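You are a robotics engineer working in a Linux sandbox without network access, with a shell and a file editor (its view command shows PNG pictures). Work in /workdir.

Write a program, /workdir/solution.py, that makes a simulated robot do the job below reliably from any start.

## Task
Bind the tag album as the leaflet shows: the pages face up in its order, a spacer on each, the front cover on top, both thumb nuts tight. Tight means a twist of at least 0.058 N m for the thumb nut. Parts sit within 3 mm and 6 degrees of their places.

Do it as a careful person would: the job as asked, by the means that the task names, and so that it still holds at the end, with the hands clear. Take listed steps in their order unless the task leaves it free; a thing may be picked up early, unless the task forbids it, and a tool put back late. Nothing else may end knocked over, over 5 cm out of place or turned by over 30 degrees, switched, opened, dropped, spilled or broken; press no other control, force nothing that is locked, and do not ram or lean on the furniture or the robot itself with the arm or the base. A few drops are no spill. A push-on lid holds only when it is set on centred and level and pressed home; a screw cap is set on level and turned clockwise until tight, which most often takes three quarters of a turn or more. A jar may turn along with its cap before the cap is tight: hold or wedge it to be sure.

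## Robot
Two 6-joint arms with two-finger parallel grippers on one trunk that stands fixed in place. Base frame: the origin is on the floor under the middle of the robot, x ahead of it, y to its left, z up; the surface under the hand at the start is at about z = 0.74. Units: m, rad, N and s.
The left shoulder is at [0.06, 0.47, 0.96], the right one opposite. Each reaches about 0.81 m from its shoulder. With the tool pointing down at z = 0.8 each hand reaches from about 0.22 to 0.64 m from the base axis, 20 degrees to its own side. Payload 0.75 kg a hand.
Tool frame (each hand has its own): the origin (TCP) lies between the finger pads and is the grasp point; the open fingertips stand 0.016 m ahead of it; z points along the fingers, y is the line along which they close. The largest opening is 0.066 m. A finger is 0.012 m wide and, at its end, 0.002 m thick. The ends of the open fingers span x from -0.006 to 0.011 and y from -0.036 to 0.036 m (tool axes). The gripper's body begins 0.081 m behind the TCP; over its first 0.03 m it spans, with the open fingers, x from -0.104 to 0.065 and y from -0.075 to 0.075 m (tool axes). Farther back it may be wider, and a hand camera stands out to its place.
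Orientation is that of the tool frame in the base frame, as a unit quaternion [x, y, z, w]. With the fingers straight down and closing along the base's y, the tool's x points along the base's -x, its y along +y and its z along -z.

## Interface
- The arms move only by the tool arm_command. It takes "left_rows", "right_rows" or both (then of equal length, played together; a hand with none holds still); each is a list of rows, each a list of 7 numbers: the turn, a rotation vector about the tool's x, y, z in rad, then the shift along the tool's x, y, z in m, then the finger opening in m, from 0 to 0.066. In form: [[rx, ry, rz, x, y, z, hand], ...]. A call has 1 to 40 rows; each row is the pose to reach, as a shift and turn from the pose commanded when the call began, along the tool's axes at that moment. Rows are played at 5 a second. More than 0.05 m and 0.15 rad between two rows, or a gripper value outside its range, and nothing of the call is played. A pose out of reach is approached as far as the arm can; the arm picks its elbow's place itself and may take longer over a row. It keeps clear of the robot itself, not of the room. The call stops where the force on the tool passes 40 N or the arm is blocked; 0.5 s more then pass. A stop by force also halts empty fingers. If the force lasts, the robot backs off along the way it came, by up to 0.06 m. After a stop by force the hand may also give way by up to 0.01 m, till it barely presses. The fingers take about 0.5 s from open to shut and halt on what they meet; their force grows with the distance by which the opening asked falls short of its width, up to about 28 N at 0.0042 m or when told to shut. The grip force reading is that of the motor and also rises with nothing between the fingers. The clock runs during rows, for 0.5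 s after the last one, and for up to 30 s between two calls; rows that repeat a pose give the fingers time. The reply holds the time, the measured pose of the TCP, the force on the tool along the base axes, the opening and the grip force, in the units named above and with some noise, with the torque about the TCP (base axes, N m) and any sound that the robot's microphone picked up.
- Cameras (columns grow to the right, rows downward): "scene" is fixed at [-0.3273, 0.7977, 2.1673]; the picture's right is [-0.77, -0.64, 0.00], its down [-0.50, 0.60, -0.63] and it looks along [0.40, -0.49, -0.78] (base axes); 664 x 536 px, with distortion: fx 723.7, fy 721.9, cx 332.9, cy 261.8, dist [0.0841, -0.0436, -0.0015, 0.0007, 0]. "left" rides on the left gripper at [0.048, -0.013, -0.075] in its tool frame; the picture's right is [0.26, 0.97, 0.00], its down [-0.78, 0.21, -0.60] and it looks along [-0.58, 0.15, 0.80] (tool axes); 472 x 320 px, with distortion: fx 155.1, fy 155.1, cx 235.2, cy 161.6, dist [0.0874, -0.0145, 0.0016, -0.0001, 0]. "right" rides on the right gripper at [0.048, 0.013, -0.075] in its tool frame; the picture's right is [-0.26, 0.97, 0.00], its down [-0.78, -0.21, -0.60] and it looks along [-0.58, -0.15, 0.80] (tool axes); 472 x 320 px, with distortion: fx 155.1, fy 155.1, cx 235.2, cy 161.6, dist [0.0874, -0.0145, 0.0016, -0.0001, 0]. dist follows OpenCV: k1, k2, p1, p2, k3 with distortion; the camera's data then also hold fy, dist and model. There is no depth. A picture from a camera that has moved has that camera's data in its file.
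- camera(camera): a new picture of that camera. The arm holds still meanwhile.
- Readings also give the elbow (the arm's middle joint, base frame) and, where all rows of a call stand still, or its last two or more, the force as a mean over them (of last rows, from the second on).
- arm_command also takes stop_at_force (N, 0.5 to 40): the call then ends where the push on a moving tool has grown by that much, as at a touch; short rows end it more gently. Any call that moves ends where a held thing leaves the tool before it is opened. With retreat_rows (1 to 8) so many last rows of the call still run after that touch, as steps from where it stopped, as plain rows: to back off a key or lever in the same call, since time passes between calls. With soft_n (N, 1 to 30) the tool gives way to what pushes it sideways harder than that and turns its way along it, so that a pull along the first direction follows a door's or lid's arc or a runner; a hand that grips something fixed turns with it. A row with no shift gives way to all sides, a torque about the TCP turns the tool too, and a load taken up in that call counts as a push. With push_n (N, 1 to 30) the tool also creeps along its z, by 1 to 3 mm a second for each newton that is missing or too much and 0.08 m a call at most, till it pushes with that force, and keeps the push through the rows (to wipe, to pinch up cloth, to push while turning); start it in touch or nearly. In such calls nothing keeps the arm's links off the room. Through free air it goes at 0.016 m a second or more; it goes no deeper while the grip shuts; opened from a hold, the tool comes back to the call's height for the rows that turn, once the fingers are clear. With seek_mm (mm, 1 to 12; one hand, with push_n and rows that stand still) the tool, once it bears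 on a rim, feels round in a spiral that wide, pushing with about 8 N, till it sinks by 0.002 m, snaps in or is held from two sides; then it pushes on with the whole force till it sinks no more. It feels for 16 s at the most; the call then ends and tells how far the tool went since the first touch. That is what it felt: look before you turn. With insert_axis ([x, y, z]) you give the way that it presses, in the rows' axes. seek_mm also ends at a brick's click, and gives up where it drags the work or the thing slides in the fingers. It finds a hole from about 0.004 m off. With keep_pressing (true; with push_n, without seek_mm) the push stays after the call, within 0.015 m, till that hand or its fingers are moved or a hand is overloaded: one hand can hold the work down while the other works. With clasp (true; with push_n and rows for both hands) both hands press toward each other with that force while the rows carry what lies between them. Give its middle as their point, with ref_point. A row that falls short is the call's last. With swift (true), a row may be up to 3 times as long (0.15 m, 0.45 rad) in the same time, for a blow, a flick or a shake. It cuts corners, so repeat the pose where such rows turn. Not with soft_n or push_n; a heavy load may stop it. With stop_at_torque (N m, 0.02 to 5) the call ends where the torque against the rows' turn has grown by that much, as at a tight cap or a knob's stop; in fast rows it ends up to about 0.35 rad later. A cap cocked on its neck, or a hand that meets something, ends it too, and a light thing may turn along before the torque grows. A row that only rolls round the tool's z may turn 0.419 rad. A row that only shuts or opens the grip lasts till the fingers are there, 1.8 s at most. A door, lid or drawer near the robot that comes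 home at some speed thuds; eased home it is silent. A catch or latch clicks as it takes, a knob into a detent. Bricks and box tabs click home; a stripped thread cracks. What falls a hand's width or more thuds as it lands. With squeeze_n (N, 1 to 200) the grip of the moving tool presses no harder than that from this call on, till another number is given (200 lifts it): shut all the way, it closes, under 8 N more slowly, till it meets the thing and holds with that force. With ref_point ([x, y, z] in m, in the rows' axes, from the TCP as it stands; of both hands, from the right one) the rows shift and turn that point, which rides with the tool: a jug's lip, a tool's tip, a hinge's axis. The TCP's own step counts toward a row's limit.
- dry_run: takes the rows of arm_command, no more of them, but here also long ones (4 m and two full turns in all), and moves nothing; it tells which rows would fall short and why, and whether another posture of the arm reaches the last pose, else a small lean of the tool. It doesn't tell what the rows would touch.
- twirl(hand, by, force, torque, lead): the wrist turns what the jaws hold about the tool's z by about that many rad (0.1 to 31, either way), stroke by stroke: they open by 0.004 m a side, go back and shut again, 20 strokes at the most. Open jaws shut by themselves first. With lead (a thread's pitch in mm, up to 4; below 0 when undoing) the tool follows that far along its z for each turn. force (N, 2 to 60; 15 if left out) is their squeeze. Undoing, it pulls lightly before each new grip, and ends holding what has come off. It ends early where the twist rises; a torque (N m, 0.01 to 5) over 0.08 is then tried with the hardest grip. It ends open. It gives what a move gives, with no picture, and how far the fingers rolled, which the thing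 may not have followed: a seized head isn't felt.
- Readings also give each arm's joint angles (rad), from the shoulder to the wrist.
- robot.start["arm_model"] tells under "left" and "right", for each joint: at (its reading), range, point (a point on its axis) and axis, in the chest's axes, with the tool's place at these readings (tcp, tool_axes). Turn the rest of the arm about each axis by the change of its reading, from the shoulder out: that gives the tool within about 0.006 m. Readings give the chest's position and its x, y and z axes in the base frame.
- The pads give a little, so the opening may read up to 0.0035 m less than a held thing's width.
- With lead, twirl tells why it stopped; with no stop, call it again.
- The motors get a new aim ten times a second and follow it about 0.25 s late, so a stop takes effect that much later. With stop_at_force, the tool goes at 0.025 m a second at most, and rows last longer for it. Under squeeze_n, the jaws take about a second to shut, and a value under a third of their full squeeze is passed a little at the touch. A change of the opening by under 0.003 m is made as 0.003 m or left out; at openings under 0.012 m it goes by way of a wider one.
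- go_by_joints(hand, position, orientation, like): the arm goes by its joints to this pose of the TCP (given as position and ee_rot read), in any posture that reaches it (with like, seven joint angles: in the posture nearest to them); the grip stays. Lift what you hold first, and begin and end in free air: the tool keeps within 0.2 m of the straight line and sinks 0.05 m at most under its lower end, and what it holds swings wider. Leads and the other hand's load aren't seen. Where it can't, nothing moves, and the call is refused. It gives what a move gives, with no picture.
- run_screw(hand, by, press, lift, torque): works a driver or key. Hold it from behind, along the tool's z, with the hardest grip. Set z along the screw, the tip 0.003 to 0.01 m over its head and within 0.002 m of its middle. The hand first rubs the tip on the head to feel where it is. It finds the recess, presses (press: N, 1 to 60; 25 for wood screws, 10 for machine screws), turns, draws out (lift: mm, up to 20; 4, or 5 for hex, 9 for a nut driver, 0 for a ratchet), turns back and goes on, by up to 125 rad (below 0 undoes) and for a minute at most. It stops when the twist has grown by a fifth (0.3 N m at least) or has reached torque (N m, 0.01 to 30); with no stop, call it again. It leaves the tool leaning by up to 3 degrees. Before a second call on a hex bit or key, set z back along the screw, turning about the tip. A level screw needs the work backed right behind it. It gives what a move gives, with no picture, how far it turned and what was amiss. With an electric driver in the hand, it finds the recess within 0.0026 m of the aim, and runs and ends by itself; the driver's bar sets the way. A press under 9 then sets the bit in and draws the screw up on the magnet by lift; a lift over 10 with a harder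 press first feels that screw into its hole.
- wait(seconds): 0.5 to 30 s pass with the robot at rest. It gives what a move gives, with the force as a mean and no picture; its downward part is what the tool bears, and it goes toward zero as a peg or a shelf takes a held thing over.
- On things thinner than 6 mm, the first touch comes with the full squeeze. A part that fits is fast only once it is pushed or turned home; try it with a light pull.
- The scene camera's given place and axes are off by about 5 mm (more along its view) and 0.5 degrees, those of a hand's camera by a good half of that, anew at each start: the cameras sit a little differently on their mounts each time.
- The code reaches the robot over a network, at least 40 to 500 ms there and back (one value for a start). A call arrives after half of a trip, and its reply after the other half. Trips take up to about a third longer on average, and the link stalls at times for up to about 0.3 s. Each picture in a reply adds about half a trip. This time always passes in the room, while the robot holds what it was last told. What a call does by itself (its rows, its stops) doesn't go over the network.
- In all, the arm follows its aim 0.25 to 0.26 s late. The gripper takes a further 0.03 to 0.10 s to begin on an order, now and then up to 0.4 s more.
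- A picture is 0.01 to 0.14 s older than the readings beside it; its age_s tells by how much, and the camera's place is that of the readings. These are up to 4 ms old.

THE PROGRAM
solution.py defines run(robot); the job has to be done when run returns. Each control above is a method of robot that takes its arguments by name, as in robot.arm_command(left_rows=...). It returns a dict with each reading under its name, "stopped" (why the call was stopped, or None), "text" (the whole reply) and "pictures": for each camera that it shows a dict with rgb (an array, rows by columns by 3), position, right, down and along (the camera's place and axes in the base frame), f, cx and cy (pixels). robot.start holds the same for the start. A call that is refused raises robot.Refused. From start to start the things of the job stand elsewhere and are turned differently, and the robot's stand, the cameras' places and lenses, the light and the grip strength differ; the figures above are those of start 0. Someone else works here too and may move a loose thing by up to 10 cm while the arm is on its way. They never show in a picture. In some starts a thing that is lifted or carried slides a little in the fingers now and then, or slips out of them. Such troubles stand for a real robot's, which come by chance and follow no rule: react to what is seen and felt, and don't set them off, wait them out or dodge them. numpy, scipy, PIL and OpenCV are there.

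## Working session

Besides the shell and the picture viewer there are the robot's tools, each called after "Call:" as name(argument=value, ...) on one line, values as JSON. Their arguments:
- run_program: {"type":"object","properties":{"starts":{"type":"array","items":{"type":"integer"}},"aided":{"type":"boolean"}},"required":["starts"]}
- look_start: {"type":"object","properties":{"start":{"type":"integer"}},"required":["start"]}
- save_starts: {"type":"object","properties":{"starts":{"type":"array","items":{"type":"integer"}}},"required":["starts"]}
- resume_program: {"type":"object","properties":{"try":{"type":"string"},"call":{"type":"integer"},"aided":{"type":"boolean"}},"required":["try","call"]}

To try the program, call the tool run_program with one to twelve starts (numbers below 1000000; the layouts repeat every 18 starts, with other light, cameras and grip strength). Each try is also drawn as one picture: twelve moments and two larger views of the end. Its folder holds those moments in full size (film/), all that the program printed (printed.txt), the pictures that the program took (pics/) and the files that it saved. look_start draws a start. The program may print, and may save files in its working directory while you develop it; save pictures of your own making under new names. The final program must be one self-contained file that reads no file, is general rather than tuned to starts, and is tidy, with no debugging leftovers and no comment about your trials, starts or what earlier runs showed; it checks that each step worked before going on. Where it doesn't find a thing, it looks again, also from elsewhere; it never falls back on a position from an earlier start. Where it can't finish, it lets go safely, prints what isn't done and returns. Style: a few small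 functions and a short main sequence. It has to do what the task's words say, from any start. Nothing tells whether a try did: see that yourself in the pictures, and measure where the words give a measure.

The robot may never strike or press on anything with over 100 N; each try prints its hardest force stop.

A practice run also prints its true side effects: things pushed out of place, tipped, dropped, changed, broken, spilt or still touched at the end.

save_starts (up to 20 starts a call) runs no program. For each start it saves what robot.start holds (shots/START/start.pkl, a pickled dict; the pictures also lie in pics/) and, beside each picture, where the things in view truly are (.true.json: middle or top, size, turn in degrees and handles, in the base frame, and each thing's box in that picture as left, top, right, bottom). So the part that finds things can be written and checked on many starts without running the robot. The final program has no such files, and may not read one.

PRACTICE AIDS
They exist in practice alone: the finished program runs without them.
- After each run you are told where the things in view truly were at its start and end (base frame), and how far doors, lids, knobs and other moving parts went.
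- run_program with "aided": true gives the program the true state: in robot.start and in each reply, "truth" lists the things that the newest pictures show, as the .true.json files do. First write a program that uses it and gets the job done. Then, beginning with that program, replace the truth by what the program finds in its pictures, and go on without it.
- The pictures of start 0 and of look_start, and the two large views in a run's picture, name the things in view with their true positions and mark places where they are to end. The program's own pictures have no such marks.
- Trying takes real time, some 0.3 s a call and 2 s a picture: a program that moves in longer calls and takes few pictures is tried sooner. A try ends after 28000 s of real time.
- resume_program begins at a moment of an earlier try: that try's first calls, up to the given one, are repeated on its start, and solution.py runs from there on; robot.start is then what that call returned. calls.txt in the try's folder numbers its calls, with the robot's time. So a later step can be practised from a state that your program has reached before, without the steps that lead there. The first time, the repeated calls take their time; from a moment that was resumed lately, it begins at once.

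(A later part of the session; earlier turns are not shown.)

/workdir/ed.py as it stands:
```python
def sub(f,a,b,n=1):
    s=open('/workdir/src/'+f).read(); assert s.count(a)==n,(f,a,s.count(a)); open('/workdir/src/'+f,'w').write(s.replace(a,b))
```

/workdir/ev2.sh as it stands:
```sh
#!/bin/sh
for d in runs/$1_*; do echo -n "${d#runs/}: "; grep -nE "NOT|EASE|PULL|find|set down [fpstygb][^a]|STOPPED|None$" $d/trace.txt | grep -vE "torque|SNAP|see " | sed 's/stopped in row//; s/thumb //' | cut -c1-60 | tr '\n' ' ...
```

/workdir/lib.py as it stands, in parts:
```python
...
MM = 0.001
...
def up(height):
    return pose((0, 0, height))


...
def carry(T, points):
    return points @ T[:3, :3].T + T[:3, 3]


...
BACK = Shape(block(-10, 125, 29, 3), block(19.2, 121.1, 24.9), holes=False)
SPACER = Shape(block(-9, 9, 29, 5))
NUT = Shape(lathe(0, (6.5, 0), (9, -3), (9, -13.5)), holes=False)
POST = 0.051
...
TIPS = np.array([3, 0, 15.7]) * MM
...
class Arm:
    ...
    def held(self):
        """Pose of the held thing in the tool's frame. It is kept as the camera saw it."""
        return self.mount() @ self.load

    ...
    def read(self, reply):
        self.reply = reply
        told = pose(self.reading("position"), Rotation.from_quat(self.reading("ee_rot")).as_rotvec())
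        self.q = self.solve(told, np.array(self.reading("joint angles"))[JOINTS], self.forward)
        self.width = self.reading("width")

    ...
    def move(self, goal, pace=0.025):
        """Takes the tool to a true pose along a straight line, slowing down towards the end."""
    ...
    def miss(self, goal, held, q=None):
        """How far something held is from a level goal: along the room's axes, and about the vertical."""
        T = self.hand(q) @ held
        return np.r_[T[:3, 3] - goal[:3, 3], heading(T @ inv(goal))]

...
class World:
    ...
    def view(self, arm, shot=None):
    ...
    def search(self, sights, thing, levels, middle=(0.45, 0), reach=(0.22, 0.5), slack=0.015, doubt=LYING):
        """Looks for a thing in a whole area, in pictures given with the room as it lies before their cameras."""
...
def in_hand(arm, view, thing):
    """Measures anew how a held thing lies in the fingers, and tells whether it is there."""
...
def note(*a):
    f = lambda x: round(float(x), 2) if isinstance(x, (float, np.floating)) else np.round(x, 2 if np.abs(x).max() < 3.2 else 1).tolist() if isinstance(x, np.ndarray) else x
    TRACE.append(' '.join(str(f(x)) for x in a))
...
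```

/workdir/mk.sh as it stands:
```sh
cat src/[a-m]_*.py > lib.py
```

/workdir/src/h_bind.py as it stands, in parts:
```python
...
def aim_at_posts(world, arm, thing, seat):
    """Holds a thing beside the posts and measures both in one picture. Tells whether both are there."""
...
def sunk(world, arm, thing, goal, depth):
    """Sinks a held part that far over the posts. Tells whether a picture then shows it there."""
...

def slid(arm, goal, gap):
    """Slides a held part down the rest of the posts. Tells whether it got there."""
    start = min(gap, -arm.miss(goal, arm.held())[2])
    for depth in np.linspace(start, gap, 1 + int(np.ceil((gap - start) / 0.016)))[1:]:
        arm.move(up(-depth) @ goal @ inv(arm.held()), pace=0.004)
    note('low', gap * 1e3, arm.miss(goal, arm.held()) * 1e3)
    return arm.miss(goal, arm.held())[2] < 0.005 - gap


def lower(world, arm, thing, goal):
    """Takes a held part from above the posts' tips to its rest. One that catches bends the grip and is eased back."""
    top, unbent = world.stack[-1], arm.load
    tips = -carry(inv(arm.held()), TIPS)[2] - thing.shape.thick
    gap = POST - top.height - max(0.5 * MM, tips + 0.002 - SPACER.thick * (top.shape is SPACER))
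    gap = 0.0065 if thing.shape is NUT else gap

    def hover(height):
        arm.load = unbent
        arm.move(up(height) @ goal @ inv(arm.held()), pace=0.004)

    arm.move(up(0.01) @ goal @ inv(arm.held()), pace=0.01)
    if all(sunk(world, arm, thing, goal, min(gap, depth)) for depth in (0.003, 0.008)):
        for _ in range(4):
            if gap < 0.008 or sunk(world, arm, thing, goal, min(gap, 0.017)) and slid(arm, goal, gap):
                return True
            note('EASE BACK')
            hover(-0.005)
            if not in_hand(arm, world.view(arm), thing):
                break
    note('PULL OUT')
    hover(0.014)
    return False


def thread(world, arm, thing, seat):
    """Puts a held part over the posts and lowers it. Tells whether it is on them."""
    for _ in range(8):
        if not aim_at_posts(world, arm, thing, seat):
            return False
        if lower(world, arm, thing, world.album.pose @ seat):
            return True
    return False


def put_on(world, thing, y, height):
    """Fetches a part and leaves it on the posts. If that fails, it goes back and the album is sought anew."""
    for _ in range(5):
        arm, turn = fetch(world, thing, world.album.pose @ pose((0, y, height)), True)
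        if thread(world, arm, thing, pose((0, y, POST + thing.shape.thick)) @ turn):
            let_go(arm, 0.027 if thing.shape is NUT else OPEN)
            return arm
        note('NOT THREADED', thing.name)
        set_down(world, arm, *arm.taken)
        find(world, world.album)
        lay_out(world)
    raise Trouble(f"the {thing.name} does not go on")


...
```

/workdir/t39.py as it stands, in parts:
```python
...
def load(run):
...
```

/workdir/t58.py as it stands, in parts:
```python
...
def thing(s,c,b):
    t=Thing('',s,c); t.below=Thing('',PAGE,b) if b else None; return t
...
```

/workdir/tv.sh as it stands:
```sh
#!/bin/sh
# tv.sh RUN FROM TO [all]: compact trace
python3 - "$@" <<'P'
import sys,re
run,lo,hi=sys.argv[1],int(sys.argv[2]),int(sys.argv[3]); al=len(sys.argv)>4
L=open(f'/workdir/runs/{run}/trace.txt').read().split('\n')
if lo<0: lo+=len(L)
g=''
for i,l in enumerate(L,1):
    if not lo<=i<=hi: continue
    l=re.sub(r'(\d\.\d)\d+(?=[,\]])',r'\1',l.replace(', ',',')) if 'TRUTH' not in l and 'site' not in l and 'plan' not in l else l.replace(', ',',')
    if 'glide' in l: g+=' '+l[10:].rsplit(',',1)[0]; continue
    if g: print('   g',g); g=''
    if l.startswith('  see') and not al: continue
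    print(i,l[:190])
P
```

Call:
run_program(starts=[225,229,330,301,302,303,304,305,306,307,308,309], aided=true)

```text
start 225: the program ran to its end; ended at 1733 s after 933 calls; force stops 0; side effects: none; picture: runs/048_start225/film.png
truly, at the start (base frame, m): back cover middle [0.423, -0.061, 0.767], turned -99.0 degrees; album page middle [0.507, 0.239, 0.76], turned -91.0 degrees; spine spacer middle [0.304, 0.113, 0.758], turned -91.0 degrees; album page middle [0.3, -0.385, 0.76], turned -87.0 degrees; spine spacer middle [0.404, 0.111, 0.758], turned -91.0 degrees; album page middle [0.307, 0.243, 0.76], turned -91.0 degrees; spine spacer middle [0.504, 0.109, 0.758], turned -91.0 degrees; album page middle [0.4, -0.38, 0.76], turned -87.0 degrees; spine spacer middle [0.293, -0.256, 0.758], turned -87.0 degrees; album page middle [0.407, 0.241, 0.76], turned -91.0 degrees; spine spacer middle [0.393, -0.25, 0.758], turned -87.0 degrees; front cover middle [0.499, -0.375, 0.757], turned -87.0 degrees; thumb nut middle [0.468, -0.251, 0.755], turned 93.0 degrees; thumb nut middle [0.52, -0.249, 0.755], turned 93.0 degrees; page board middle [0.406, 0.206, 0.748], turned -91.0 degrees; cover board middle [0.398, -0.345, 0.748], turned -87.0 degrees
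truly, at the end (base frame, m): back cover middle [0.289, 0.005, 0.767], turned 91.0 degrees; album page middle [0.288, 0.006, 0.746], turned 92.0 degrees; spine spacer middle [0.29, -0.051, 0.748], turned -88.0 degrees; album page middle [0.288, 0.005, 0.754], turned 93.0 degrees; album page middle [0.288, 0.005, 0.761], turned 92.0 degrees; album page middle [0.287, 0.005, 0.769], turned 93.0 degrees; album page middle [0.288, 0.005, 0.776], turned 92.0 degrees; front cover middle [0.288, 0.005, 0.782], turned 91.0 degrees; thumb nut middle [0.273, -0.052, 0.79], turned 114.0 degrees; thumb nut middle [0.307, -0.051, 0.79], turned 120.0 degrees; cover board middle [0.398, -0.345, 0.748], turned -87.0 degrees; page board middle [0.407, 0.212, 0.748], turned -93.0 degrees; tea towel middle [0.576, 0.467, 0.761], its own corners [[0.457, 0.538, 0.747], [0.457, 0.382, 0.759], [0.693, 0.396, 0.747], [0.693, 0.537, 0.747]], 32% lying open; linen tray middle [0.575, 0.465, 0.76], turned -90.0 degrees; leaflet middle [0.712, -0.142, 0.873], turned -82.0 degrees
DONE
cpu 65

start 229: the program ran to its end; ended at 1687 s after 980 calls; force stops 0; side effects: none; picture: runs/048_start229/film.png
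truly, at the start (base frame, m): back cover middle [0.488, -0.025, 0.767], turned 173.0 degrees; album page middle [0.526, 0.291, 0.76], turned -91.0 degrees; spine spacer middle [0.323, 0.166, 0.758], turned -91.0 degrees; album page middle [0.325, -0.33, 0.76], turned -90.0 degrees; spine spacer middle [0.423, 0.163, 0.758], turned -91.0 degrees; album page middle [0.326, 0.296, 0.76], turned -91.0 degrees; spine spacer middle [0.523, 0.161, 0.758], turned -91.0 degrees; album page middle [0.425, -0.33, 0.76], turned -90.0 degrees; spine spacer middle [0.325, -0.2, 0.758], turned -90.0 degrees; album page middle [0.426, 0.293, 0.76], turned -91.0 degrees; spine spacer middle [0.425, -0.2, 0.758], turned -90.0 degrees; front cover middle [0.525, -0.33, 0.757], turned -90.0 degrees; thumb nut middle [0.516, -0.191, 0.755], turned 89.0 degrees; thumb nut middle [0.552, -0.205, 0.755], turned 90.0 degrees; page board middle [0.425, 0.258, 0.748], turned -91.0 degrees; cover board middle [0.425, -0.295, 0.748], turned -90.0 degrees
truly, at the end (base frame, m): back cover middle [0.301, 0.033, 0.767], turned 79.0 degrees; album page middle [0.301, 0.033, 0.746], turned 79.0 degrees; album page middle [0.3, 0.033, 0.754], turned 79.0 degrees; album page middle [0.301, 0.033, 0.761], turned 79.0 degrees; album page middle [0.3, 0.033, 0.769], turned 79.0 degrees; front cover middle [0.3, 0.033, 0.781], turned 79.0 degrees; thumb nut middle [0.273, -0.019, 0.79], turned -43.0 degrees; thumb nut middle [0.306, -0.026, 0.79], turned 117.0 degrees; cover board middle [0.425, -0.295, 0.748], turned -90.0 degrees; page board middle [0.425, 0.258, 0.748], turned -91.0 degrees; tea towel middle [0.625, 0.517, 0.761], its own corners [[0.507, 0.588, 0.747], [0.507, 0.432, 0.759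], [0.743, 0.446, 0.747], [0.742, 0.587, 0.747]], 32% lying open; linen tray middle [0.625, 0.515, 0.76], turned -90.0 degrees
DONE
cpu 72

start 330: the program ran to its end; ended at 1983 s after 1128 calls; force stops 0; side effects: none; picture: runs/048_start330/film.png
truly, at the start (base frame, m): back cover middle [0.512, -0.055, 0.767], turned -58.0 degrees; album page middle [0.6, 0.259, 0.76], turned -86.0 degrees; spine spacer middle [0.409, 0.116, 0.758], turned -86.0 degrees; album page middle [0.375, -0.377, 0.76], turned -89.0 degrees; spine spacer middle [0.509, 0.123, 0.758], turned -86.0 degrees; album page middle [0.4, 0.245, 0.76], turned -86.0 degrees; spine spacer middle [0.608, 0.129, 0.758], turned -86.0 degrees; album page middle [0.475, -0.376, 0.76], turned -89.0 degrees; spine spacer middle [0.373, -0.247, 0.758], turned -89.0 degrees; album page middle [0.5, 0.252, 0.76], turned -86.0 degrees; spine spacer middle [0.473, -0.246, 0.758], turned -89.0 degrees; front cover middle [0.575, -0.375, 0.757], turned -89.0 degrees; thumb nut middle [0.548, -0.251, 0.755], turned 91.0 degrees; thumb nut middle [0.607, -0.27, 0.755], turned -147.0 degrees; page board middle [0.502, 0.217, 0.748], turned -86.0 degrees; cover board middle [0.474, -0.341, 0.748], turned -89.0 degrees
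truly, at the end (base frame, m): back cover middle [0.378, 0.011, 0.767], turned 56.0 degrees; album page middle [0.378, 0.011, 0.746], turned 56.0 degrees; album page middle [0.378, 0.012, 0.754], turned 56.0 degrees; album page middle [0.378, 0.012, 0.761], turned 56.0 degrees; album page middle [0.377, 0.013, 0.769], turned 56.0 degrees; album page middle [0.378, 0.012, 0.776], turned 56.0 degrees; front cover middle [0.378, 0.012, 0.781], turned 56.0 degrees; thumb nut middle [0.36, -0.045, 0.79], turned 37.0 degrees; thumb nut middle [0.332, -0.026, 0.79], turned 97.0 degrees; cover board middle [0.474, -0.341, 0.748], turned -89.0 degrees; page board middle [0.506, 0.217, 0.748], turned -85.0 degrees; tea towel middle [0.676, 0.467, 0.761], its own corners [[0.557, 0.538, 0.747], [0.557, 0.382, 0.759], [0.793, 0.396, 0.747], [0.793, 0.537, 0.747]], 32% lying open; linen tray middle [0.675, 0.465, 0.76], turned -90.0 degrees
DONE
cpu 82

start 301: the program ran to its end; ended at 2156 s after 976 calls; force stops 0; side effects: none; picture: runs/048_start301/film.png
truly, at the start (base frame, m): back cover middle [0.488, -0.025, 0.767], turned 173.0 degrees; album page middle [0.526, 0.291, 0.76], turned -91.0 degrees; spine spacer middle [0.323, 0.166, 0.758], turned -91.0 degrees; album page middle [0.325, -0.33, 0.76], turned -90.0 degrees; spine spacer middle [0.423, 0.163, 0.758], turned -91.0 degrees; album page middle [0.326, 0.296, 0.76], turned -91.0 degrees; spine spacer middle [0.523, 0.161, 0.758], turned -91.0 degrees; album page middle [0.425, -0.33, 0.76], turned -90.0 degrees; spine spacer middle [0.325, -0.2, 0.758], turned -90.0 degrees; album page middle [0.426, 0.293, 0.76], turned -91.0 degrees; spine spacer middle [0.425, -0.2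, 0.758], turned -90.0 degrees; front cover middle [0.525, -0.33, 0.757], turned -90.0 degrees; thumb nut middle [0.516, -0.191, 0.755], turned 89.0 degrees; thumb nut middle [0.552, -0.205, 0.755], turned 90.0 degrees; page board middle [0.425, 0.258, 0.748], turned -91.0 degrees; cover board middle [0.425, -0.295, 0.748], turned -90.0 degrees
truly, at the end (base frame, m): back cover middle [0.323, 0.038, 0.767], turned 76.0 degrees; album page middle [0.321, 0.039, 0.761], turned 77.0 degrees; album page middle [0.322, 0.038, 0.769], turned 76.0 degrees; album page middle [0.322, 0.038, 0.776], turned 76.0 degrees; front cover middle [0.321, 0.039, 0.782], turned 77.0 degrees; thumb nut middle [0.292, -0.013, 0.79], turned 133.0 degrees; thumb nut middle [0.325, -0.021, 0.79], turned 94.0 degrees; cover board middle [0.425, -0.295, 0.748], turned -90.0 degrees; page board middle [0.425, 0.258, 0.748], turned -91.0 degrees; tea towel middle [0.626, 0.517, 0.761], its own corners [[0.507, 0.588, 0.747], [0.507, 0.432, 0.759], [0.743, 0.446, 0.747], [0.743, 0.587, 0.747]], 32% lying open; linen tray middle [0.625, 0.515, 0.76], turned -90.0 degrees
DONE
cpu 68

start 302: the program ran to its end; ended at 2050 s after 1153 calls; force stops 0; side effects: none; picture: runs/048_start302/film.png
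truly, at the start (base frame, m): back cover middle [0.486, 0.064, 0.767], turned -108.0 degrees; album page middle [0.528, 0.343, 0.76], turned -87.0 degrees; spine spacer middle [0.336, 0.202, 0.758], turned -87.0 degrees; album page middle [0.345, -0.283, 0.76], turned -84.0 degrees; spine spacer middle [0.436, 0.208, 0.758], turned -87.0 degrees; album page middle [0.329, 0.332, 0.76], turned -87.0 degrees; spine spacer middle [0.536, 0.214, 0.758], turned -87.0 degrees; album page middle [0.445, -0.273, 0.76], turned -84.0 degrees; spine spacer middle [0.332, -0.154, 0.758], turned -84.0 degrees; album page middle [0.429, 0.338, 0.76], turned -87.0 degrees; spine spacer middle [0.431, -0.143, 0.758], turned -84.0 degrees; front cover middle [0.544, -0.262, 0.757], turned -84.0 degrees; thumb nut middle [0.527, -0.15, 0.755], turned -73.0 degrees; thumb nut middle [0.558, -0.135, 0.755], turned 96.0 degrees; cover board middle [0.441, -0.238, 0.748], turned -84.0 degrees; page board middle [0.431, 0.303, 0.748], turned -87.0 degrees
truly, at the end (base frame, m): album page middle [0.323, 0.023, 0.746], turned 64.0 degrees; album page middle [0.323, 0.023, 0.754], turned 64.0 degrees; album page middle [0.322, 0.023, 0.761], turned 64.0 degrees; album page middle [0.322, 0.023, 0.769], turned 64.0 degrees; album page middle [0.323, 0.022, 0.776], turned 63.0 degrees; front cover middle [0.322, 0.023, 0.781], turned 63.0 degrees; thumb nut middle [0.313, -0.036, 0.79], turned -156.0 degrees; thumb nut middle [0.282, -0.02, 0.79], turned 7.0 degrees; page board middle [0.431, 0.303, 0.748], turned -87.0 degrees; cover board middle [0.441, -0.238, 0.748], turned -84.0 degrees; tea towel middle [0.626, 0.567, 0.761], its own corners [[0.507, 0.638, 0.747], [0.507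, 0.482, 0.759], [0.743, 0.496, 0.747], [0.743, 0.637, 0.747]], 32% lying open; linen tray middle [0.625, 0.565, 0.76], turned -90.0 degrees
DONE
cpu 79

start 303: the program ran to its end; ended at 1992 s after 1176 calls; force stops 0; side effects: none; picture: runs/048_start303/film.png
truly, at the start (base frame, m): back cover middle [0.533, -0.037, 0.767], turned 54.0 degrees; album page middle [0.598, 0.273, 0.76], turned -99.0 degrees; spine spacer middle [0.38, 0.175, 0.758], turned -99.0 degrees; album page middle [0.375, -0.33, 0.76], turned -90.0 degrees; spine spacer middle [0.479, 0.16, 0.758], turned -99.0 degrees; album page middle [0.4, 0.303, 0.76], turned -99.0 degrees; spine spacer middle [0.578, 0.144, 0.758], turned -99.0 degrees; album page middle [0.475, -0.33, 0.76], turned -90.0 degrees; spine spacer middle [0.375, -0.2, 0.758], turned -90.0 degrees; album page middle [0.499, 0.288, 0.76], turned -99.0 degrees; spine spacer middle [0.475, -0.2, 0.758], turned -90.0 degrees; front cover middle [0.575, -0.33, 0.757], turned -90.0 degrees; thumb nut middle [0.55, -0.205, 0.755], turned 90.0 degrees; thumb nut middle [0.602, -0.205, 0.755], turned 90.0 degrees; page board middle [0.493, 0.254, 0.748], turned -99.0 degrees; cover board middle [0.475, -0.295, 0.748], turned -90.0 degrees
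truly, at the end (base frame, m): back cover middle [0.383, 0.032, 0.767], turned 49.0 degrees; album page middle [0.382, 0.032, 0.746], turned 50.0 degrees; album page middle [0.382, 0.032, 0.754], turned 49.0 degrees; album page middle [0.383, 0.032, 0.761], turned 49.0 degrees; album page middle [0.383, 0.033, 0.769], turned 49.0 degrees; album page middle [0.383, 0.033, 0.776], turned 49.0 degrees; front cover middle [0.383, 0.032, 0.781], turned 49.0 degrees; thumb nut middle [0.333, -0.001, 0.79], turned 5.0 degrees; thumb nut middle [0.359, -0.023, 0.79], turned -4.0 degrees; cover board middle [0.475, -0.295, 0.748], turned -90.0 degrees; page board middle [0.494, 0.254, 0.748], turned -99.0 degrees; tea towel middle [0.676, 0.517, 0.761], its own corners [[0.557, 0.588, 0.747], [0.557, 0.432, 0.759], [0.793, 0.446, 0.747], [0.793, 0.587, 0.747]], 32% lying open; linen tray middle [0.675, 0.515, 0.76], turned -90.0 degrees
DONE
cpu 83

start 304: the program ran to its end; ended at 2059 s after 1072 calls; force stops 0; side effects: none; picture: runs/048_start304/film.png
truly, at the start (base frame, m): back cover middle [0.504, 0.061, 0.767], turned 65.0 degrees; album page middle [0.574, 0.337, 0.76], turned -87.0 degrees; spine spacer middle [0.381, 0.196, 0.758], turned -87.0 degrees; album page middle [0.388, -0.274, 0.76], turned -93.0 degrees; spine spacer middle [0.481, 0.202, 0.758], turned -87.0 degrees; album page middle [0.374, 0.326, 0.76], turned -87.0 degrees; spine spacer middle [0.581, 0.208, 0.758], turned -87.0 degrees; album page middle [0.488, -0.279, 0.76], turned -93.0 degrees; spine spacer middle [0.395, -0.144, 0.758], turned -93.0 degrees; album page middle [0.474, 0.332, 0.76], turned -87.0 degrees; spine spacer middle [0.495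, -0.15, 0.758], turned -93.0 degrees; front cover middle [0.588, -0.284, 0.757], turned -93.0 degrees; thumb nut middle [0.559, -0.147, 0.755], turned -122.0 degrees; thumb nut middle [0.602, -0.167, 0.755], turned -33.0 degrees; cover board middle [0.49, -0.244, 0.748], turned -93.0 degrees; page board middle [0.476, 0.297, 0.748], turned -87.0 degrees
truly, at the end (base frame, m): back cover middle [0.361, 0.04, 0.767], turned 67.0 degrees; album page middle [0.361, 0.04, 0.746], turned 68.0 degrees; album page middle [0.361, 0.04, 0.754], turned 68.0 degrees; album page middle [0.361, 0.04, 0.761], turned 67.0 degrees; album page middle [0.36, 0.04, 0.769], turned 68.0 degrees; album page middle [0.36, 0.041, 0.776], turned 68.0 degrees; front cover middle [0.361, 0.041, 0.781], turned 68.0 degrees; thumb nut middle [0.355, -0.019, 0.79], turned -170.0 degrees; thumb nut middle [0.324, -0.006, 0.79], turned -43.0 degrees; page board middle [0.476, 0.297, 0.748], turned -87.0 degrees; cover board middle [0.49, -0.244, 0.748], turned -93.0 degrees; tea towel middle [0.676, 0.567, 0.761], its own corners [[0.557, 0.638, 0.747], [0.557, 0.482, 0.759], [0.793, 0.496, 0.747], [0.793, 0.637, 0.747]], 32% lying open; linen tray middle [0.675, 0.565, 0.76], turned -90.0 degrees
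DONE
cpu 79

start 305: the program ran to its end; ended at 1778 s after 985 calls; force stops 0; side effects: none; picture: runs/048_start305/film.png
truly, at the start (base frame, m): back cover middle [0.444, 0.0, 0.767], turned 96.0 degrees; album page middle [0.511, 0.362, 0.76], turned -77.0 degrees; spine spacer middle [0.347, 0.189, 0.758], turned -77.0 degrees; album page middle [0.34, -0.281, 0.76], turned -85.0 degrees; spine spacer middle [0.444, 0.212, 0.758], turned -77.0 degrees; album page middle [0.317, 0.316, 0.76], turned -77.0 degrees; spine spacer middle [0.541, 0.236, 0.758], turned -77.0 degrees; album page middle [0.439, -0.272, 0.76], turned -85.0 degrees; spine spacer middle [0.328, -0.152, 0.758], turned -85.0 degrees; album page middle [0.414, 0.339, 0.76], turned -77.0 degrees; spine spacer middle [0.428, -0.143, 0.758], turned -85.0 degrees; front cover middle [0.539, -0.263, 0.757], turned -85.0 degrees; thumb nut middle [0.503, -0.141, 0.755], turned 95.0 degrees; thumb nut middle [0.545, -0.156, 0.755], turned 1.0 degrees; page board middle [0.422, 0.305, 0.748], turned -77.0 degrees; cover board middle [0.436, -0.238, 0.748], turned -85.0 degrees
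truly, at the end (base frame, m): back cover middle [0.317, 0.04, 0.767], turned 74.0 degrees; album page middle [0.316, 0.04, 0.746], turned 76.0 degrees; album page middle [0.315, 0.04, 0.754], turned 77.0 degrees; album page middle [0.316, 0.04, 0.761], turned 76.0 degrees; album page middle [0.316, 0.039, 0.769], turned 76.0 degrees; album page middle [0.317, 0.04, 0.776], turned 75.0 degrees; front cover middle [0.316, 0.039, 0.782], turned 75.0 degrees; thumb nut middle [0.286, -0.011, 0.79], turned 139.0 degrees; thumb nut middle [0.318, -0.02, 0.79], turned 19.0 degrees; page board middle [0.422, 0.305, 0.748], turned -77.0 degrees; cover board middle [0.436, -0.238, 0.748], turned -85.0 degrees; tea towel middle [0.626, 0.567, 0.761], its own corners [[0.507, 0.638, 0.747], [0.507, 0.482, 0.759], [0.743, 0.496, 0.747], [0.743, 0.637, 0.747]], 32% lying open; linen tray middle [0.625, 0.565, 0.76], turned -90.0 degrees
DONE
cpu 70

start 306: the program ran to its end; ended at 2052 s after 1062 calls; force stops 0; side effects: none; picture: runs/048_start306/film.png
truly, at the start (base frame, m): back cover middle [0.538, 0.015, 0.767], turned -88.0 degrees; album page middle [0.561, 0.307, 0.76], turned -87.0 degrees; spine spacer middle [0.369, 0.165, 0.758], turned -87.0 degrees; album page middle [0.375, -0.33, 0.76], turned -90.0 degrees; spine spacer middle [0.469, 0.171, 0.758], turned -87.0 degrees; album page middle [0.362, 0.295, 0.76], turned -87.0 degrees; spine spacer middle [0.569, 0.177, 0.758], turned -87.0 degrees; album page middle [0.475, -0.33, 0.76], turned -90.0 degrees; spine spacer middle [0.375, -0.2, 0.758], turned -90.0 degrees; album page middle [0.462, 0.301, 0.76], turned -87.0 degrees; spine spacer middle [0.475, -0.2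, 0.758], turned -90.0 degrees; front cover middle [0.575, -0.33, 0.757], turned -90.0 degrees; thumb nut middle [0.55, -0.205, 0.755], turned 90.0 degrees; thumb nut middle [0.602, -0.205, 0.755], turned 90.0 degrees; cover board middle [0.475, -0.295, 0.748], turned -90.0 degrees; page board middle [0.464, 0.266, 0.748], turned -87.0 degrees
truly, at the end (base frame, m): back cover middle [0.353, 0.035, 0.767], turned 66.0 degrees; album page middle [0.353, 0.035, 0.746], turned 66.0 degrees; album page middle [0.353, 0.035, 0.754], turned 66.0 degrees; album page middle [0.353, 0.035, 0.761], turned 66.0 degrees; album page middle [0.353, 0.036, 0.769], turned 66.0 degrees; album page middle [0.353, 0.035, 0.776], turned 66.0 degrees; front cover middle [0.352, 0.036, 0.781], turned 66.0 degrees; thumb nut middle [0.345, -0.024, 0.79], turned 78.0 degrees; thumb nut middle [0.314, -0.01, 0.79], turned -7.0 degrees; cover board middle [0.471, -0.295, 0.748], turned -90.0 degrees; page board middle [0.464, 0.266, 0.748], turned -87.0 degrees; tea towel middle [0.676, 0.517, 0.761], its own corners [[0.557, 0.588, 0.747], [0.557, 0.432, 0.759], [0.793, 0.446, 0.747], [0.793, 0.587, 0.747]], 32% lying open; linen tray middle [0.675, 0.515, 0.76], turned -90.0 degrees
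DONE
cpu 81

start 307: the program ran to its end; ended at 1708 s after 946 calls; force stops 0; side effects: none; picture: runs/048_start307/film.png
truly, at the start (base frame, m): back cover middle [0.42, 0.038, 0.767], turned -112.0 degrees; album page middle [0.514, 0.354, 0.76], turned -73.0 degrees; spine spacer middle [0.36, 0.172, 0.758], turned -73.0 degrees; album page middle [0.335, -0.282, 0.76], turned -88.0 degrees; spine spacer middle [0.456, 0.201, 0.758], turned -73.0 degrees; album page middle [0.322, 0.297, 0.76], turned -73.0 degrees; spine spacer middle [0.551, 0.23, 0.758], turned -73.0 degrees; album page middle [0.435, -0.279, 0.76], turned -88.0 degrees; spine spacer middle [0.331, -0.152, 0.758], turned -88.0 degrees; album page middle [0.418, 0.326, 0.76], turned -73.0 degrees; spine spacer middle [0.431, -0.149, 0.758], turned -88.0 degrees; front cover middle [0.535, -0.276, 0.757], turned -88.0 degrees; thumb nut middle [0.499, -0.145, 0.755], turned -128.0 degrees; thumb nut middle [0.545, -0.132, 0.755], turned -131.0 degrees; page board middle [0.428, 0.292, 0.748], turned -73.0 degrees; cover board middle [0.434, -0.244, 0.748], turned -88.0 degrees
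truly, at the end (base frame, m): album page middle [0.287, 0.039, 0.754], turned 79.0 degrees; album page middle [0.288, 0.039, 0.769], turned 79.0 degrees; front cover middle [0.288, 0.039, 0.782], turned 78.0 degrees; thumb nut middle [0.26, -0.013, 0.79], turned -129.0 degrees; thumb nut middle [0.293, -0.02, 0.79], turned -114.0 degrees; page board middle [0.428, 0.292, 0.748], turned -73.0 degrees; cover board middle [0.434, -0.244, 0.748], turned -88.0 degrees; tea towel middle [0.626, 0.567, 0.761], its own corners [[0.507, 0.638, 0.747], [0.507, 0.482, 0.759], [0.743, 0.496, 0.747], [0.743, 0.637, 0.747]], 32% lying open; linen tray middle [0.625, 0.565, 0.76], turned -90.0 degrees
DONE
cpu 69

start 308: the program ran to its end; ended at 740 s after 426 calls; force stops 0; side effects: none; picture: runs/048_start308/film.png
truly, at the start (base frame, m): back cover middle [0.443, 0.029, 0.767], turned -83.0 degrees; album page middle [0.545, 0.314, 0.76], turned -103.0 degrees; spine spacer middle [0.32, 0.233, 0.758], turned -103.0 degrees; album page middle [0.325, -0.28, 0.76], turned -90.0 degrees; spine spacer middle [0.418, 0.21, 0.758], turned -103.0 degrees; album page middle [0.35, 0.36, 0.76], turned -103.0 degrees; spine spacer middle [0.515, 0.187, 0.758], turned -103.0 degrees; album page middle [0.425, -0.28, 0.76], turned -90.0 degrees; spine spacer middle [0.325, -0.15, 0.758], turned -90.0 degrees; album page middle [0.447, 0.337, 0.76], turned -103.0 degrees; spine spacer middle [0.425, -0.15, 0.758], turned -90.0 degrees; front cover middle [0.525, -0.28, 0.757], turned -90.0 degrees; thumb nut middle [0.517, -0.141, 0.755], turned -164.0 degrees; thumb nut middle [0.552, -0.155, 0.755], turned 90.0 degrees; page board middle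 [0.439, 0.303, 0.748], turned -103.0 degrees; cover board middle [0.425, -0.245, 0.748], turned -90.0 degrees
truly, at the end (base frame, m): back cover middle [0.313, 0.029, 0.767], turned 84.0 degrees; album page middle [0.313, 0.029, 0.747], turned 84.0 degrees; album page middle [0.314, 0.028, 0.754], turned 83.0 degrees; album page middle [0.314, 0.028, 0.761], turned 83.0 degrees; spine spacer middle [0.515, 0.187, 0.758], turned -103.0 degrees; album page middle [0.313, 0.029, 0.768], turned 84.0 degrees; album page middle [0.447, 0.337, 0.76], turned -103.0 degrees; spine spacer middle [0.426, -0.149, 0.758], turned -90.0 degrees; front cover middle [0.525, -0.28, 0.757], turned -90.0 degrees; page board middle [0.439, 0.303, 0.748], turned -103.0 degrees; cover board middle [0.425, -0.245, 0.748], turned -90.0 degrees; tea towel middle [0.626, 0.567, 0.761], its own corners [[0.507, 0.638, 0.747], [0.507, 0.482, 0.759], [0.743, 0.496, 0.747], [0.743, 0.637, 0.747]], 32% lying open; linen tray middle [0.625, 0.565, 0.76], turned -90.0 degrees
n move
    raise Trouble(f"the {self.side} hand cannot reach {goal[:3, 3].round(3)}")
lib.Trouble: the right hand cannot reach [ 0.306 -0.013  0.781]

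cpu 52

start 309: the program ran to its end; ended at 1807 s after 960 calls; force stops 0; side effects: none; picture: runs/048_start309/film.png
truly, at the start (base frame, m): back cover middle [0.43, 0.043, 0.767], turned -86.0 degrees; album page middle [0.511, 0.348, 0.76], turned -87.0 degrees; spine spacer middle [0.319, 0.207, 0.758], turned -87.0 degrees; album page middle [0.325, -0.28, 0.76], turned -90.0 degrees; spine spacer middle [0.419, 0.212, 0.758], turned -87.0 degrees; album page middle [0.312, 0.337, 0.76], turned -87.0 degrees; spine spacer middle [0.519, 0.218, 0.758], turned -87.0 degrees; album page middle [0.425, -0.28, 0.76], turned -90.0 degrees; spine spacer middle [0.325, -0.15, 0.758], turned -90.0 degrees; album page middle [0.412, 0.342, 0.76], turned -87.0 degrees; spine spacer middle [0.425, -0.15, 0.758], turned -90.0 degrees; front cover middle [0.525, -0.28, 0.757], turned -90.0 degrees; thumb nut middle [0.5, -0.155, 0.755], turned 90.0 degrees; thumb nut middle [0.551, -0.17, 0.755], turned -83.0 degrees; page board middle [0.414, 0.307, 0.748], turned -87.0 degrees; cover board middle [0.425, -0.245, 0.748], turned -90.0 degrees
truly, at the end (base frame, m): back cover middle [0.301, 0.036, 0.767], turned 70.0 degrees; album page middle [0.3, 0.036, 0.746], turned 70.0 degrees; album page middle [0.299, 0.037, 0.754], turned 71.0 degrees; album page middle [0.299, 0.037, 0.761], turned 71.0 degrees; album page middle [0.3, 0.037, 0.769], turned 70.0 degrees; album page middle [0.299, 0.037, 0.776], turned 71.0 degrees; front cover middle [0.3, 0.037, 0.781], turned 69.0 degrees; thumb nut middle [0.265, -0.011, 0.79], turned 77.0 degrees; thumb nut middle [0.297, -0.023, 0.79], turned -84.0 degrees; page board middle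 [0.414, 0.307, 0.748], turned -87.0 degrees; cover board middle [0.425, -0.245, 0.748], turned -90.0 degrees; tea towel middle [0.626, 0.567, 0.761], its own corners [[0.507, 0.638, 0.747], [0.507, 0.482, 0.759], [0.743, 0.496, 0.747], [0.743, 0.637, 0.747]], 32% lying open; linen tray middle [0.625, 0.565, 0.76], turned -90.0 degrees
DONE
cpu 76
```

```bash
cd /workdir; ./ev2.sh 048 400 2>&1 | tail -30; ./tv.sh 048_start308 -45 9999 | cut -c1-200
```

```text
048_start225: 172:EASE BACK|
048_start229: 121:EASE BACK|172:EASE BACK|415:EASE BACK|424:EASE BACK|532:EASE BACK|
048_start301: 164:PULL OUT|280:EASE BACK|480:EASE BACK|539:EASE BACK|
048_start302: 48:STOPPED 75  8 (left hand): the held thing left the tool; |50:find pink page True 0.82|691:set down nut True|
048_start303: 487:set down spacer True|536:EASE BACK|613:set down nut True|644:PULL OUT|773:PULL OUT|795:PULL OUT|817:PULL OUT|
048_start304: 166:EASE BACK|430:STOPPED 429  9 (left hand): the held thing left the tool|432:find purple page True 1.02|596:set down nut True|715:set down nut True|
048_start305: 77:EASE BACK|414:PULL OUT|584:EASE BACK|591:EASE BACK|
048_start306: 557:STOPPED 551  7 (right hand): the held thing left the too|559:find front cover True 1.12|750:set down nut True|754:find nut True 0.86|
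048_start307: 550:set down nut True|
048_start308: 308:EASE BACK|315:EASE BACK|441:set down spacer True|
048_start309: 295:PULL OUT|
048_start330: 412:EASE BACK|419:EASE BACK|508:set down spacer True|629:PULL OUT|716:find nut True 0.73|
397 in hand spacer 0.88 [-0.3,-1.2,-1.7,-6.9,-108.4,-1.2]
398 depth 3.0 [0.6,-0.2,-3.9,-7.3] [-0.3,-0.8,1.0,-6.3,-89.2,-1.3]
   g  0.6,-0.2,-3.9 0.7,0.3,-5.3 -0.2,-1.6,-10.3
402 in hand spacer 0.77 [0.0,-0.5,-1.8,7.2,-1.4,-8.4]
403 depth 8.0 [-0.9,-1.2,-10.4,-5.1] [0.3,0.7,-0.1,13.7,107.0,-7.6]
   g  -0.9,-1.2,-10.4 -0.8,-0.4,-14.0 -0.2,0.3,-18.4
407 in hand spacer 0.89 [-0.4,-0.4,-1.6,4.8,-288.3,-1.8]
408 depth 17.0 [-0.4,-0.1,-18.2,-0.2] [-0.4,0.1,0.2,-1.2,-286.9,7.6]
409 Traceback (most recent call last):
410   File "solution.py",line 12,in run
411     add_layer(W,t); snap(W,i); tr(robot)
412     ~~~~~~~~~^^^^^
413   File "/workdir/lib.py",line 1132,in add_layer
414     arm = put_on(world,thing,0,height)
415   File "/workdir/lib.py",line 1106,in put_on
416     if thread(world,arm,thing,pose((0,y,POST + thing.shape.thick)) @ turn):
417        ~~~~~~^^^^^^^^^^^^^^^^^^^^^^^^^^^^^^^^^^^^^^^^^^^^^^^^^^^^^^^^^^^^^^^^^^
418   File "/workdir/lib.py",line 1097,in thread
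419     if lower(world,arm,thing,world.album.pose @ seat):
420        ~~~~~^^^^^^^^^^^^^^^^^^^^^^^^^^^^^^^^^^^^^^^^^^^^
421   File "/workdir/lib.py",line 1081,in lower
422     if gap < 0.008 or sunk(world,arm,thing,goal,min(gap,0.017)) and slid(arm,goal,gap):
423                                                                          ~~~~^^^^^^^^^^^^^^^^
424   File "/workdir/lib.py",line 1062,in slid
425     arm.move(up(-depth) @ goal @ inv(arm.held()),pace=0.004)
426     ~~~~~~~~^^^^^^^^^^^^^^^^^^^^^^^^^^^^^^^^^^^^^^^^^^^^^^^^^
427   File "/workdir/lib.py",line 425,in move
428     raise Trouble(f"the {self.side} hand cannot reach {goal[:3,3].round(3)}")
429 lib.Trouble: the right hand cannot reach [ 0.306 -0.013  0.7]
430 
431 in hand spacer 0.99 [0.1,-0.6,-2.8,-0.7,-20.3,-2.8]
   g  -0.4,2.3,13.1 0.7,-1.1,9.7 -0.1,-1.7,7.2 -0.7,-1.4,5.2 -1.2,-1.4,2.1 0.9,1.4,0.9 0.8,1.4,0.8 0.8,1.4,0.7 0.8,1.3,0.7
441 set down spacer True
442 
```

```bash
cd /workdir; python3 - <<'EOF'
from ed import sub
s=open('src/h_bind.py').read()
a=s.index('def slid('); b=s.index('def put_on(')
s=s[:a]+'''def lower(world, arm, thing, goal):
    """Takes a held part from above the posts' tips to its rest. One that catches bends the grip and is eased back."""
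    top, unbent = world.stack[-1], arm.load
    tips = -carry(inv(arm.held()), TIPS)[2] - thing.shape.thick
    gap = POST - top.height - max(0.5 * MM, tips + 0.002 - SPACER.thick * (top.shape is SPACER))

    def slide(*depths):
        arm.load = unbent
        for depth in depths:
            arm.move(up(-depth) @ goal @ inv(arm.held()), pace=0.004)
        note('low', depths[-1] * 1e3, arm.miss(goal, arm.held()) * 1e3)
        return arm.miss(goal, arm.held())[2] < 0.005 - depths[-1]

    arm.move(up(0.01) @ goal @ inv(arm.held()), pace=0.01)
    if sunk(world, arm, thing, goal, 0.003) and sunk(world, arm, thing, goal, 0.0065 if thing.shape is NUT else 0.008):
        for _ in range(4):
            if thing.shape is NUT or (sunk(world, arm, thing, goal, min(gap, 0.017))
                                      and (gap < 0.017 or slide(*np.unique([min(gap, 0.032), gap])))):
                return True
            note('EASE BACK')
            slide(0.005)
            if not in_hand(arm, world.view(arm), thing):
                break
    note('PULL OUT')
    slide(-0.014)
    return False


def thread(world, arm, thing, seat):
    """Puts a held part over the posts and lowers it. Tells whether it is on them."""
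    with suppress(Trouble):
        for _ in range(8):
            if not aim_at_posts(world, arm, thing, seat):
                break
            if lower(world, arm, thing, world.album.pose @ seat):
                return True
    return False


'''+s[b:]
open('src/h_bind.py','w').write(s)
EOF
sh mk.sh; ./tv.sh 048_start303 750 842 | cut -c1-200; grep -h "^low" runs/048_*/trace.txt | awk '{print int($2)}' | sort -n | uniq -c | tr '\n' ' '
```

```text
750 in hand thumb nut 1.0 [0.1,-0.9,-1.1,1.3,-0.0,-0.7]
753 album moved True [0.5,0.3,0.0,-0.0,0.0,-10.7]
   g  0.4,0.8,9.0 -0.0,0.1,7.0 -1.3,-1.3,1.8 -1.2,-1.3,1.6 0.3,0.3,1.3 0.9,0.9,0.5 0.8,0.1,2.9 -0.2,-0.4,2.1 -0.2,-0.7,1.4 -0.2,0.4,-1.7 -0.0,0.3,-1.9 0.1,0.4,-2.1 0.3,0.9,-2.1
767 in hand thumb nut 0.93 [0.0,-0.9,-1.5,1.0,0.1,-0.7]
768 depth 3.0 [0.3,0.9,-2.5,0.4] [-0.0,-0.0,-0.4,-0.3,0.1,0.0]
   g  0.3,0.9,-2.5 0.8,1.4,-3.2
771 in hand thumb nut 1.0 [-0.0,-0.9,-1.3,0.6,0.0,-0.6]
772 depth 6.5 [0.7,1.3,-2.9,-4.0] [-0.1,-0.0,0.2,-0.3,-0.0,0.0]
773 PULL OUT
774 in hand thumb nut 1.0 [-0.0,-0.7,-0.9,1.5,-0.4,-0.5]
777 album moved True [0.1,0.0,0.0,0.0,0.0,-7.4]
   g  -0.6,0.2,11.2 0.7,-0.8,9.2 -1.3,-0.4,6.2 -0.0,-1.0,3.8 -1.7,-0.9,-0.8 0.4,1.1,-1.0 0.8,1.5,-2.7 0.8,1.5,-2.6 0.9,1.5,-2.7 0.8,1.4,-2.7
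788 in hand thumb nut 1.0 [-0.3,-0.8,-0.7,0.6,-0.1,-0.4]
789 depth 3.0 [0.8,1.1,-2.3,-0.6] [-0.2,-0.0,0.2,-0.8,0.3,0.0]
   g  0.8,1.1,-2.3 0.7,0.9,-2.3 0.7,0.9,-2.4
793 in hand thumb nut 1.0 [-0.0,-1.0,-1.2,1.2,-0.0,-0.6]
794 depth 6.5 [0.9,1.1,-3.0,3.7] [0.2,-0.1,-0.5,0.5,0.0,-0.1]
795 PULL OUT
796 in hand thumb nut 0.93 [-0.0,-0.8,-0.9,1.7,-0.4,-0.5]
799 album moved True [-0.0,0.0,0.0,-0.0,0.0,-1.1]
   g  -0.9,1.4,15.1 -0.2,-1.3,8.5 -0.5,-1.6,6.0 0.1,-0.1,2.6 0.3,0.7,1.8 -0.5,0.6,-0.3 -0.7,0.3,-2.4 -0.2,0.6,-2.5 0.2,0.8,-2.8 0.4,0.8,-2.8
810 in hand thumb nut 1.0 [-0.0,-1.0,-1.3,0.8,0.1,-0.7]
811 depth 3.0 [0.6,0.8,-3.1,-1.0] [-0.0,-0.2,-0.4,-0.9,0.5,-0.1]
   g  0.6,0.8,-3.1 0.9,1.2,-3.3 1.1,0.9,-3.7
815 in hand thumb nut 1.0 [-0.1,-1.0,-0.8,0.6,0.1,-0.6]
816 depth 6.5 [1.1,0.8,-3.2,0.4] [-0.1,-0.0,0.4,-0.1,-0.0,0.0]
817 PULL OUT
818 in hand thumb nut 1.0 [-0.1,-0.8,-0.5,1.7,-0.3,-0.5]
821 album moved True [-0.7,-0.4,0.0,-0.0,0.0,22.2]
   g  2.7,4.1,15.5 0.2,-1.2,7.0 -0.3,0.0,5.1 -1.0,-0.5,1.4 0.6,-0.8,1.0 -0.5,-0.1,-1.8 0.7,-0.2,-4.1
829 in hand thumb nut 1.0 [-0.1,-1.0,-0.9,0.9,0.1,-0.6]
830 depth 3.0 [0.9,-0.3,-4.4,0.9] [-0.0,-0.1,-0.4,-0.8,0.5,-0.1]
   g  0.9,-0.3,-4.4 0.3,0.8,-5.4 0.3,0.7,-7.6
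834 in hand thumb nut 1.0 [-0.3,-1.0,-1.5,0.5,-0.0,-0.6]
835 depth 6.5 [0.2,0.4,-8.2,0.6] [-0.2,0.0,-0.6,-0.3,-0.2,-0.0]
      9 13       3 14       3 15       2 16       2 17       5 18       6 19       2 20       2 21       1 22       3 23       4 24       5 25       1 26       3 27       5 28       3 30       2 31       3 32       4 33       7 34       2 35       3 36       4 37       5 38       3 39       3 41       6 42       5 43      10 44       4 45       4 46       3 47       1 48 
```

```bash
cd /workdir; cat t57.py; python3 t57.py 048 2>&1 | cut -c1-260 | tail -30; python3 - <<'EOF'
import pickle,glob,collections,re
C=collections.Counter()
for f in glob.glob('runs/04[678]_*/log.pkl'):
    for n,k,c in pickle.load(open(f,'rb')):
        for l in (c.get('text') or '').split('\n'):
            if re.search('sound|hear|crack|thud|click',l): C[l[:100]]+=1
print(C.most_common(8))
EOF
```

```text
"""how far the nuts turn in the last strokes"""
import glob,re,sys
for f in sorted(sum((glob.glob(f'runs/{r}*/trace.txt') for r in sys.argv[1:]),[])):
    out=[]; L=open(f).read().split('\n'); rows=[]
    for l in L:
        if 'STOPPED' in l and 'torque' in l: rows.append(re.search(r'row (\d+)',l).group(1))
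        if l.startswith('stroke'): w=l.split()[-1]
        if 'PROBE' in l: last=re.findall(r'\], ([\d.]+)\)',l); z=sorted(zip(re.findall(r'\(\[([\d.]+),',l),last)); last='/'.join(str(round(float(a))) for _,a in z)
        if l.startswith('tighten'): out.append(f"{l[8:]} r{','.join(rows)} w{w} [{last}]"); rows=[]
    print(f[5:16],' | '.join(out))
048_start22 -0.02 25 r16,7 w16.1 [31] | 0.02 26 r6,7 w16.1 [23/32] | -0.02 1 r8,7 w16.7 [23/29]
048_start22 -0.02 25 r11,7 w16.6 [65] | 0.02 28 r12,7,7 w16.2 [239/65] | -0.02 1 r8,7 w16.9 [238/38]
048_start30 -0.02 26 r16,7,7 w16.2 [19] | 0.02 25 r12,7 w16.2 [57/18] | -0.02 1 r7,7 w16.9 [57/18]
048_start30 -0.02 25 r9,7 w16.0 [262] | 0.02 26 r9,7 w16.4 [5/263] | -0.02 4 r10,6,7,7 w16.8 [5/168] | 0.02 2 r10,6,7 w16.0 [315/168] | -0.02 2 r8,7,7 w16.8 [315/140] | 0.02 1 r7,7 w16.4 [304/141]
048_start30 -0.02 25 r12,7 w16.3 [28] | 0.02 26 r10,7 w16.5 [350/27] | -0.02 3 r10,7,7 w16.7 [350/316] | 0.02 2 r7,7 w16.5 [316/316] | -0.02 1 r7,7 w16.5 [316/307]
048_start30 -0.02 25 r8,7 w16.1 [227] | 0.02 26 r6,7 w16.6 [250/228] | -0.02 4 r6,7,7 w16.6 [249/122] | 0.02 1 r8,7 w16.9 [250/123]
048_start30 -0.02 25 r16,7 w16.2 [305] | 0.02 25 r11,7 w16.2 [65/305] | -0.02 1 r7,7 w16.5 [65/305]
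048_start30 -0.02 26 r7,13,7 w16.9 [17] | 0.02 27 r7,7 w16.6 [286/17] | -0.02 1 r10,7 w17.2 [287/12]
048_start30 -0.02 25 r16,7 w16.1 [168] | 0.02 26 r15,9,7 w16.7 [153/168] | -0.02 1 r7,7 w16.5 [153/168]
048_start30 
048_start30 -0.02 26 r6,7 w16.3 [206] | 0.02 26 r8,7 w16.1 [7/206] | -0.02 1 r7,7 w16.9 [7/206]
048_start33 -0.02 25 r12,7 w16.8 [69] | 0.02 26 r16,7 w16.2 [76/70] | -0.02 2 r8,7,7 w16.8 [75/41] | 0.02 2 r8,6,7 w16.8 [52/41] | -0.02 2 r7,7 w16.5 [52/342] | 0.02 1 r7,7 w16.8 [41/341]
[]
```

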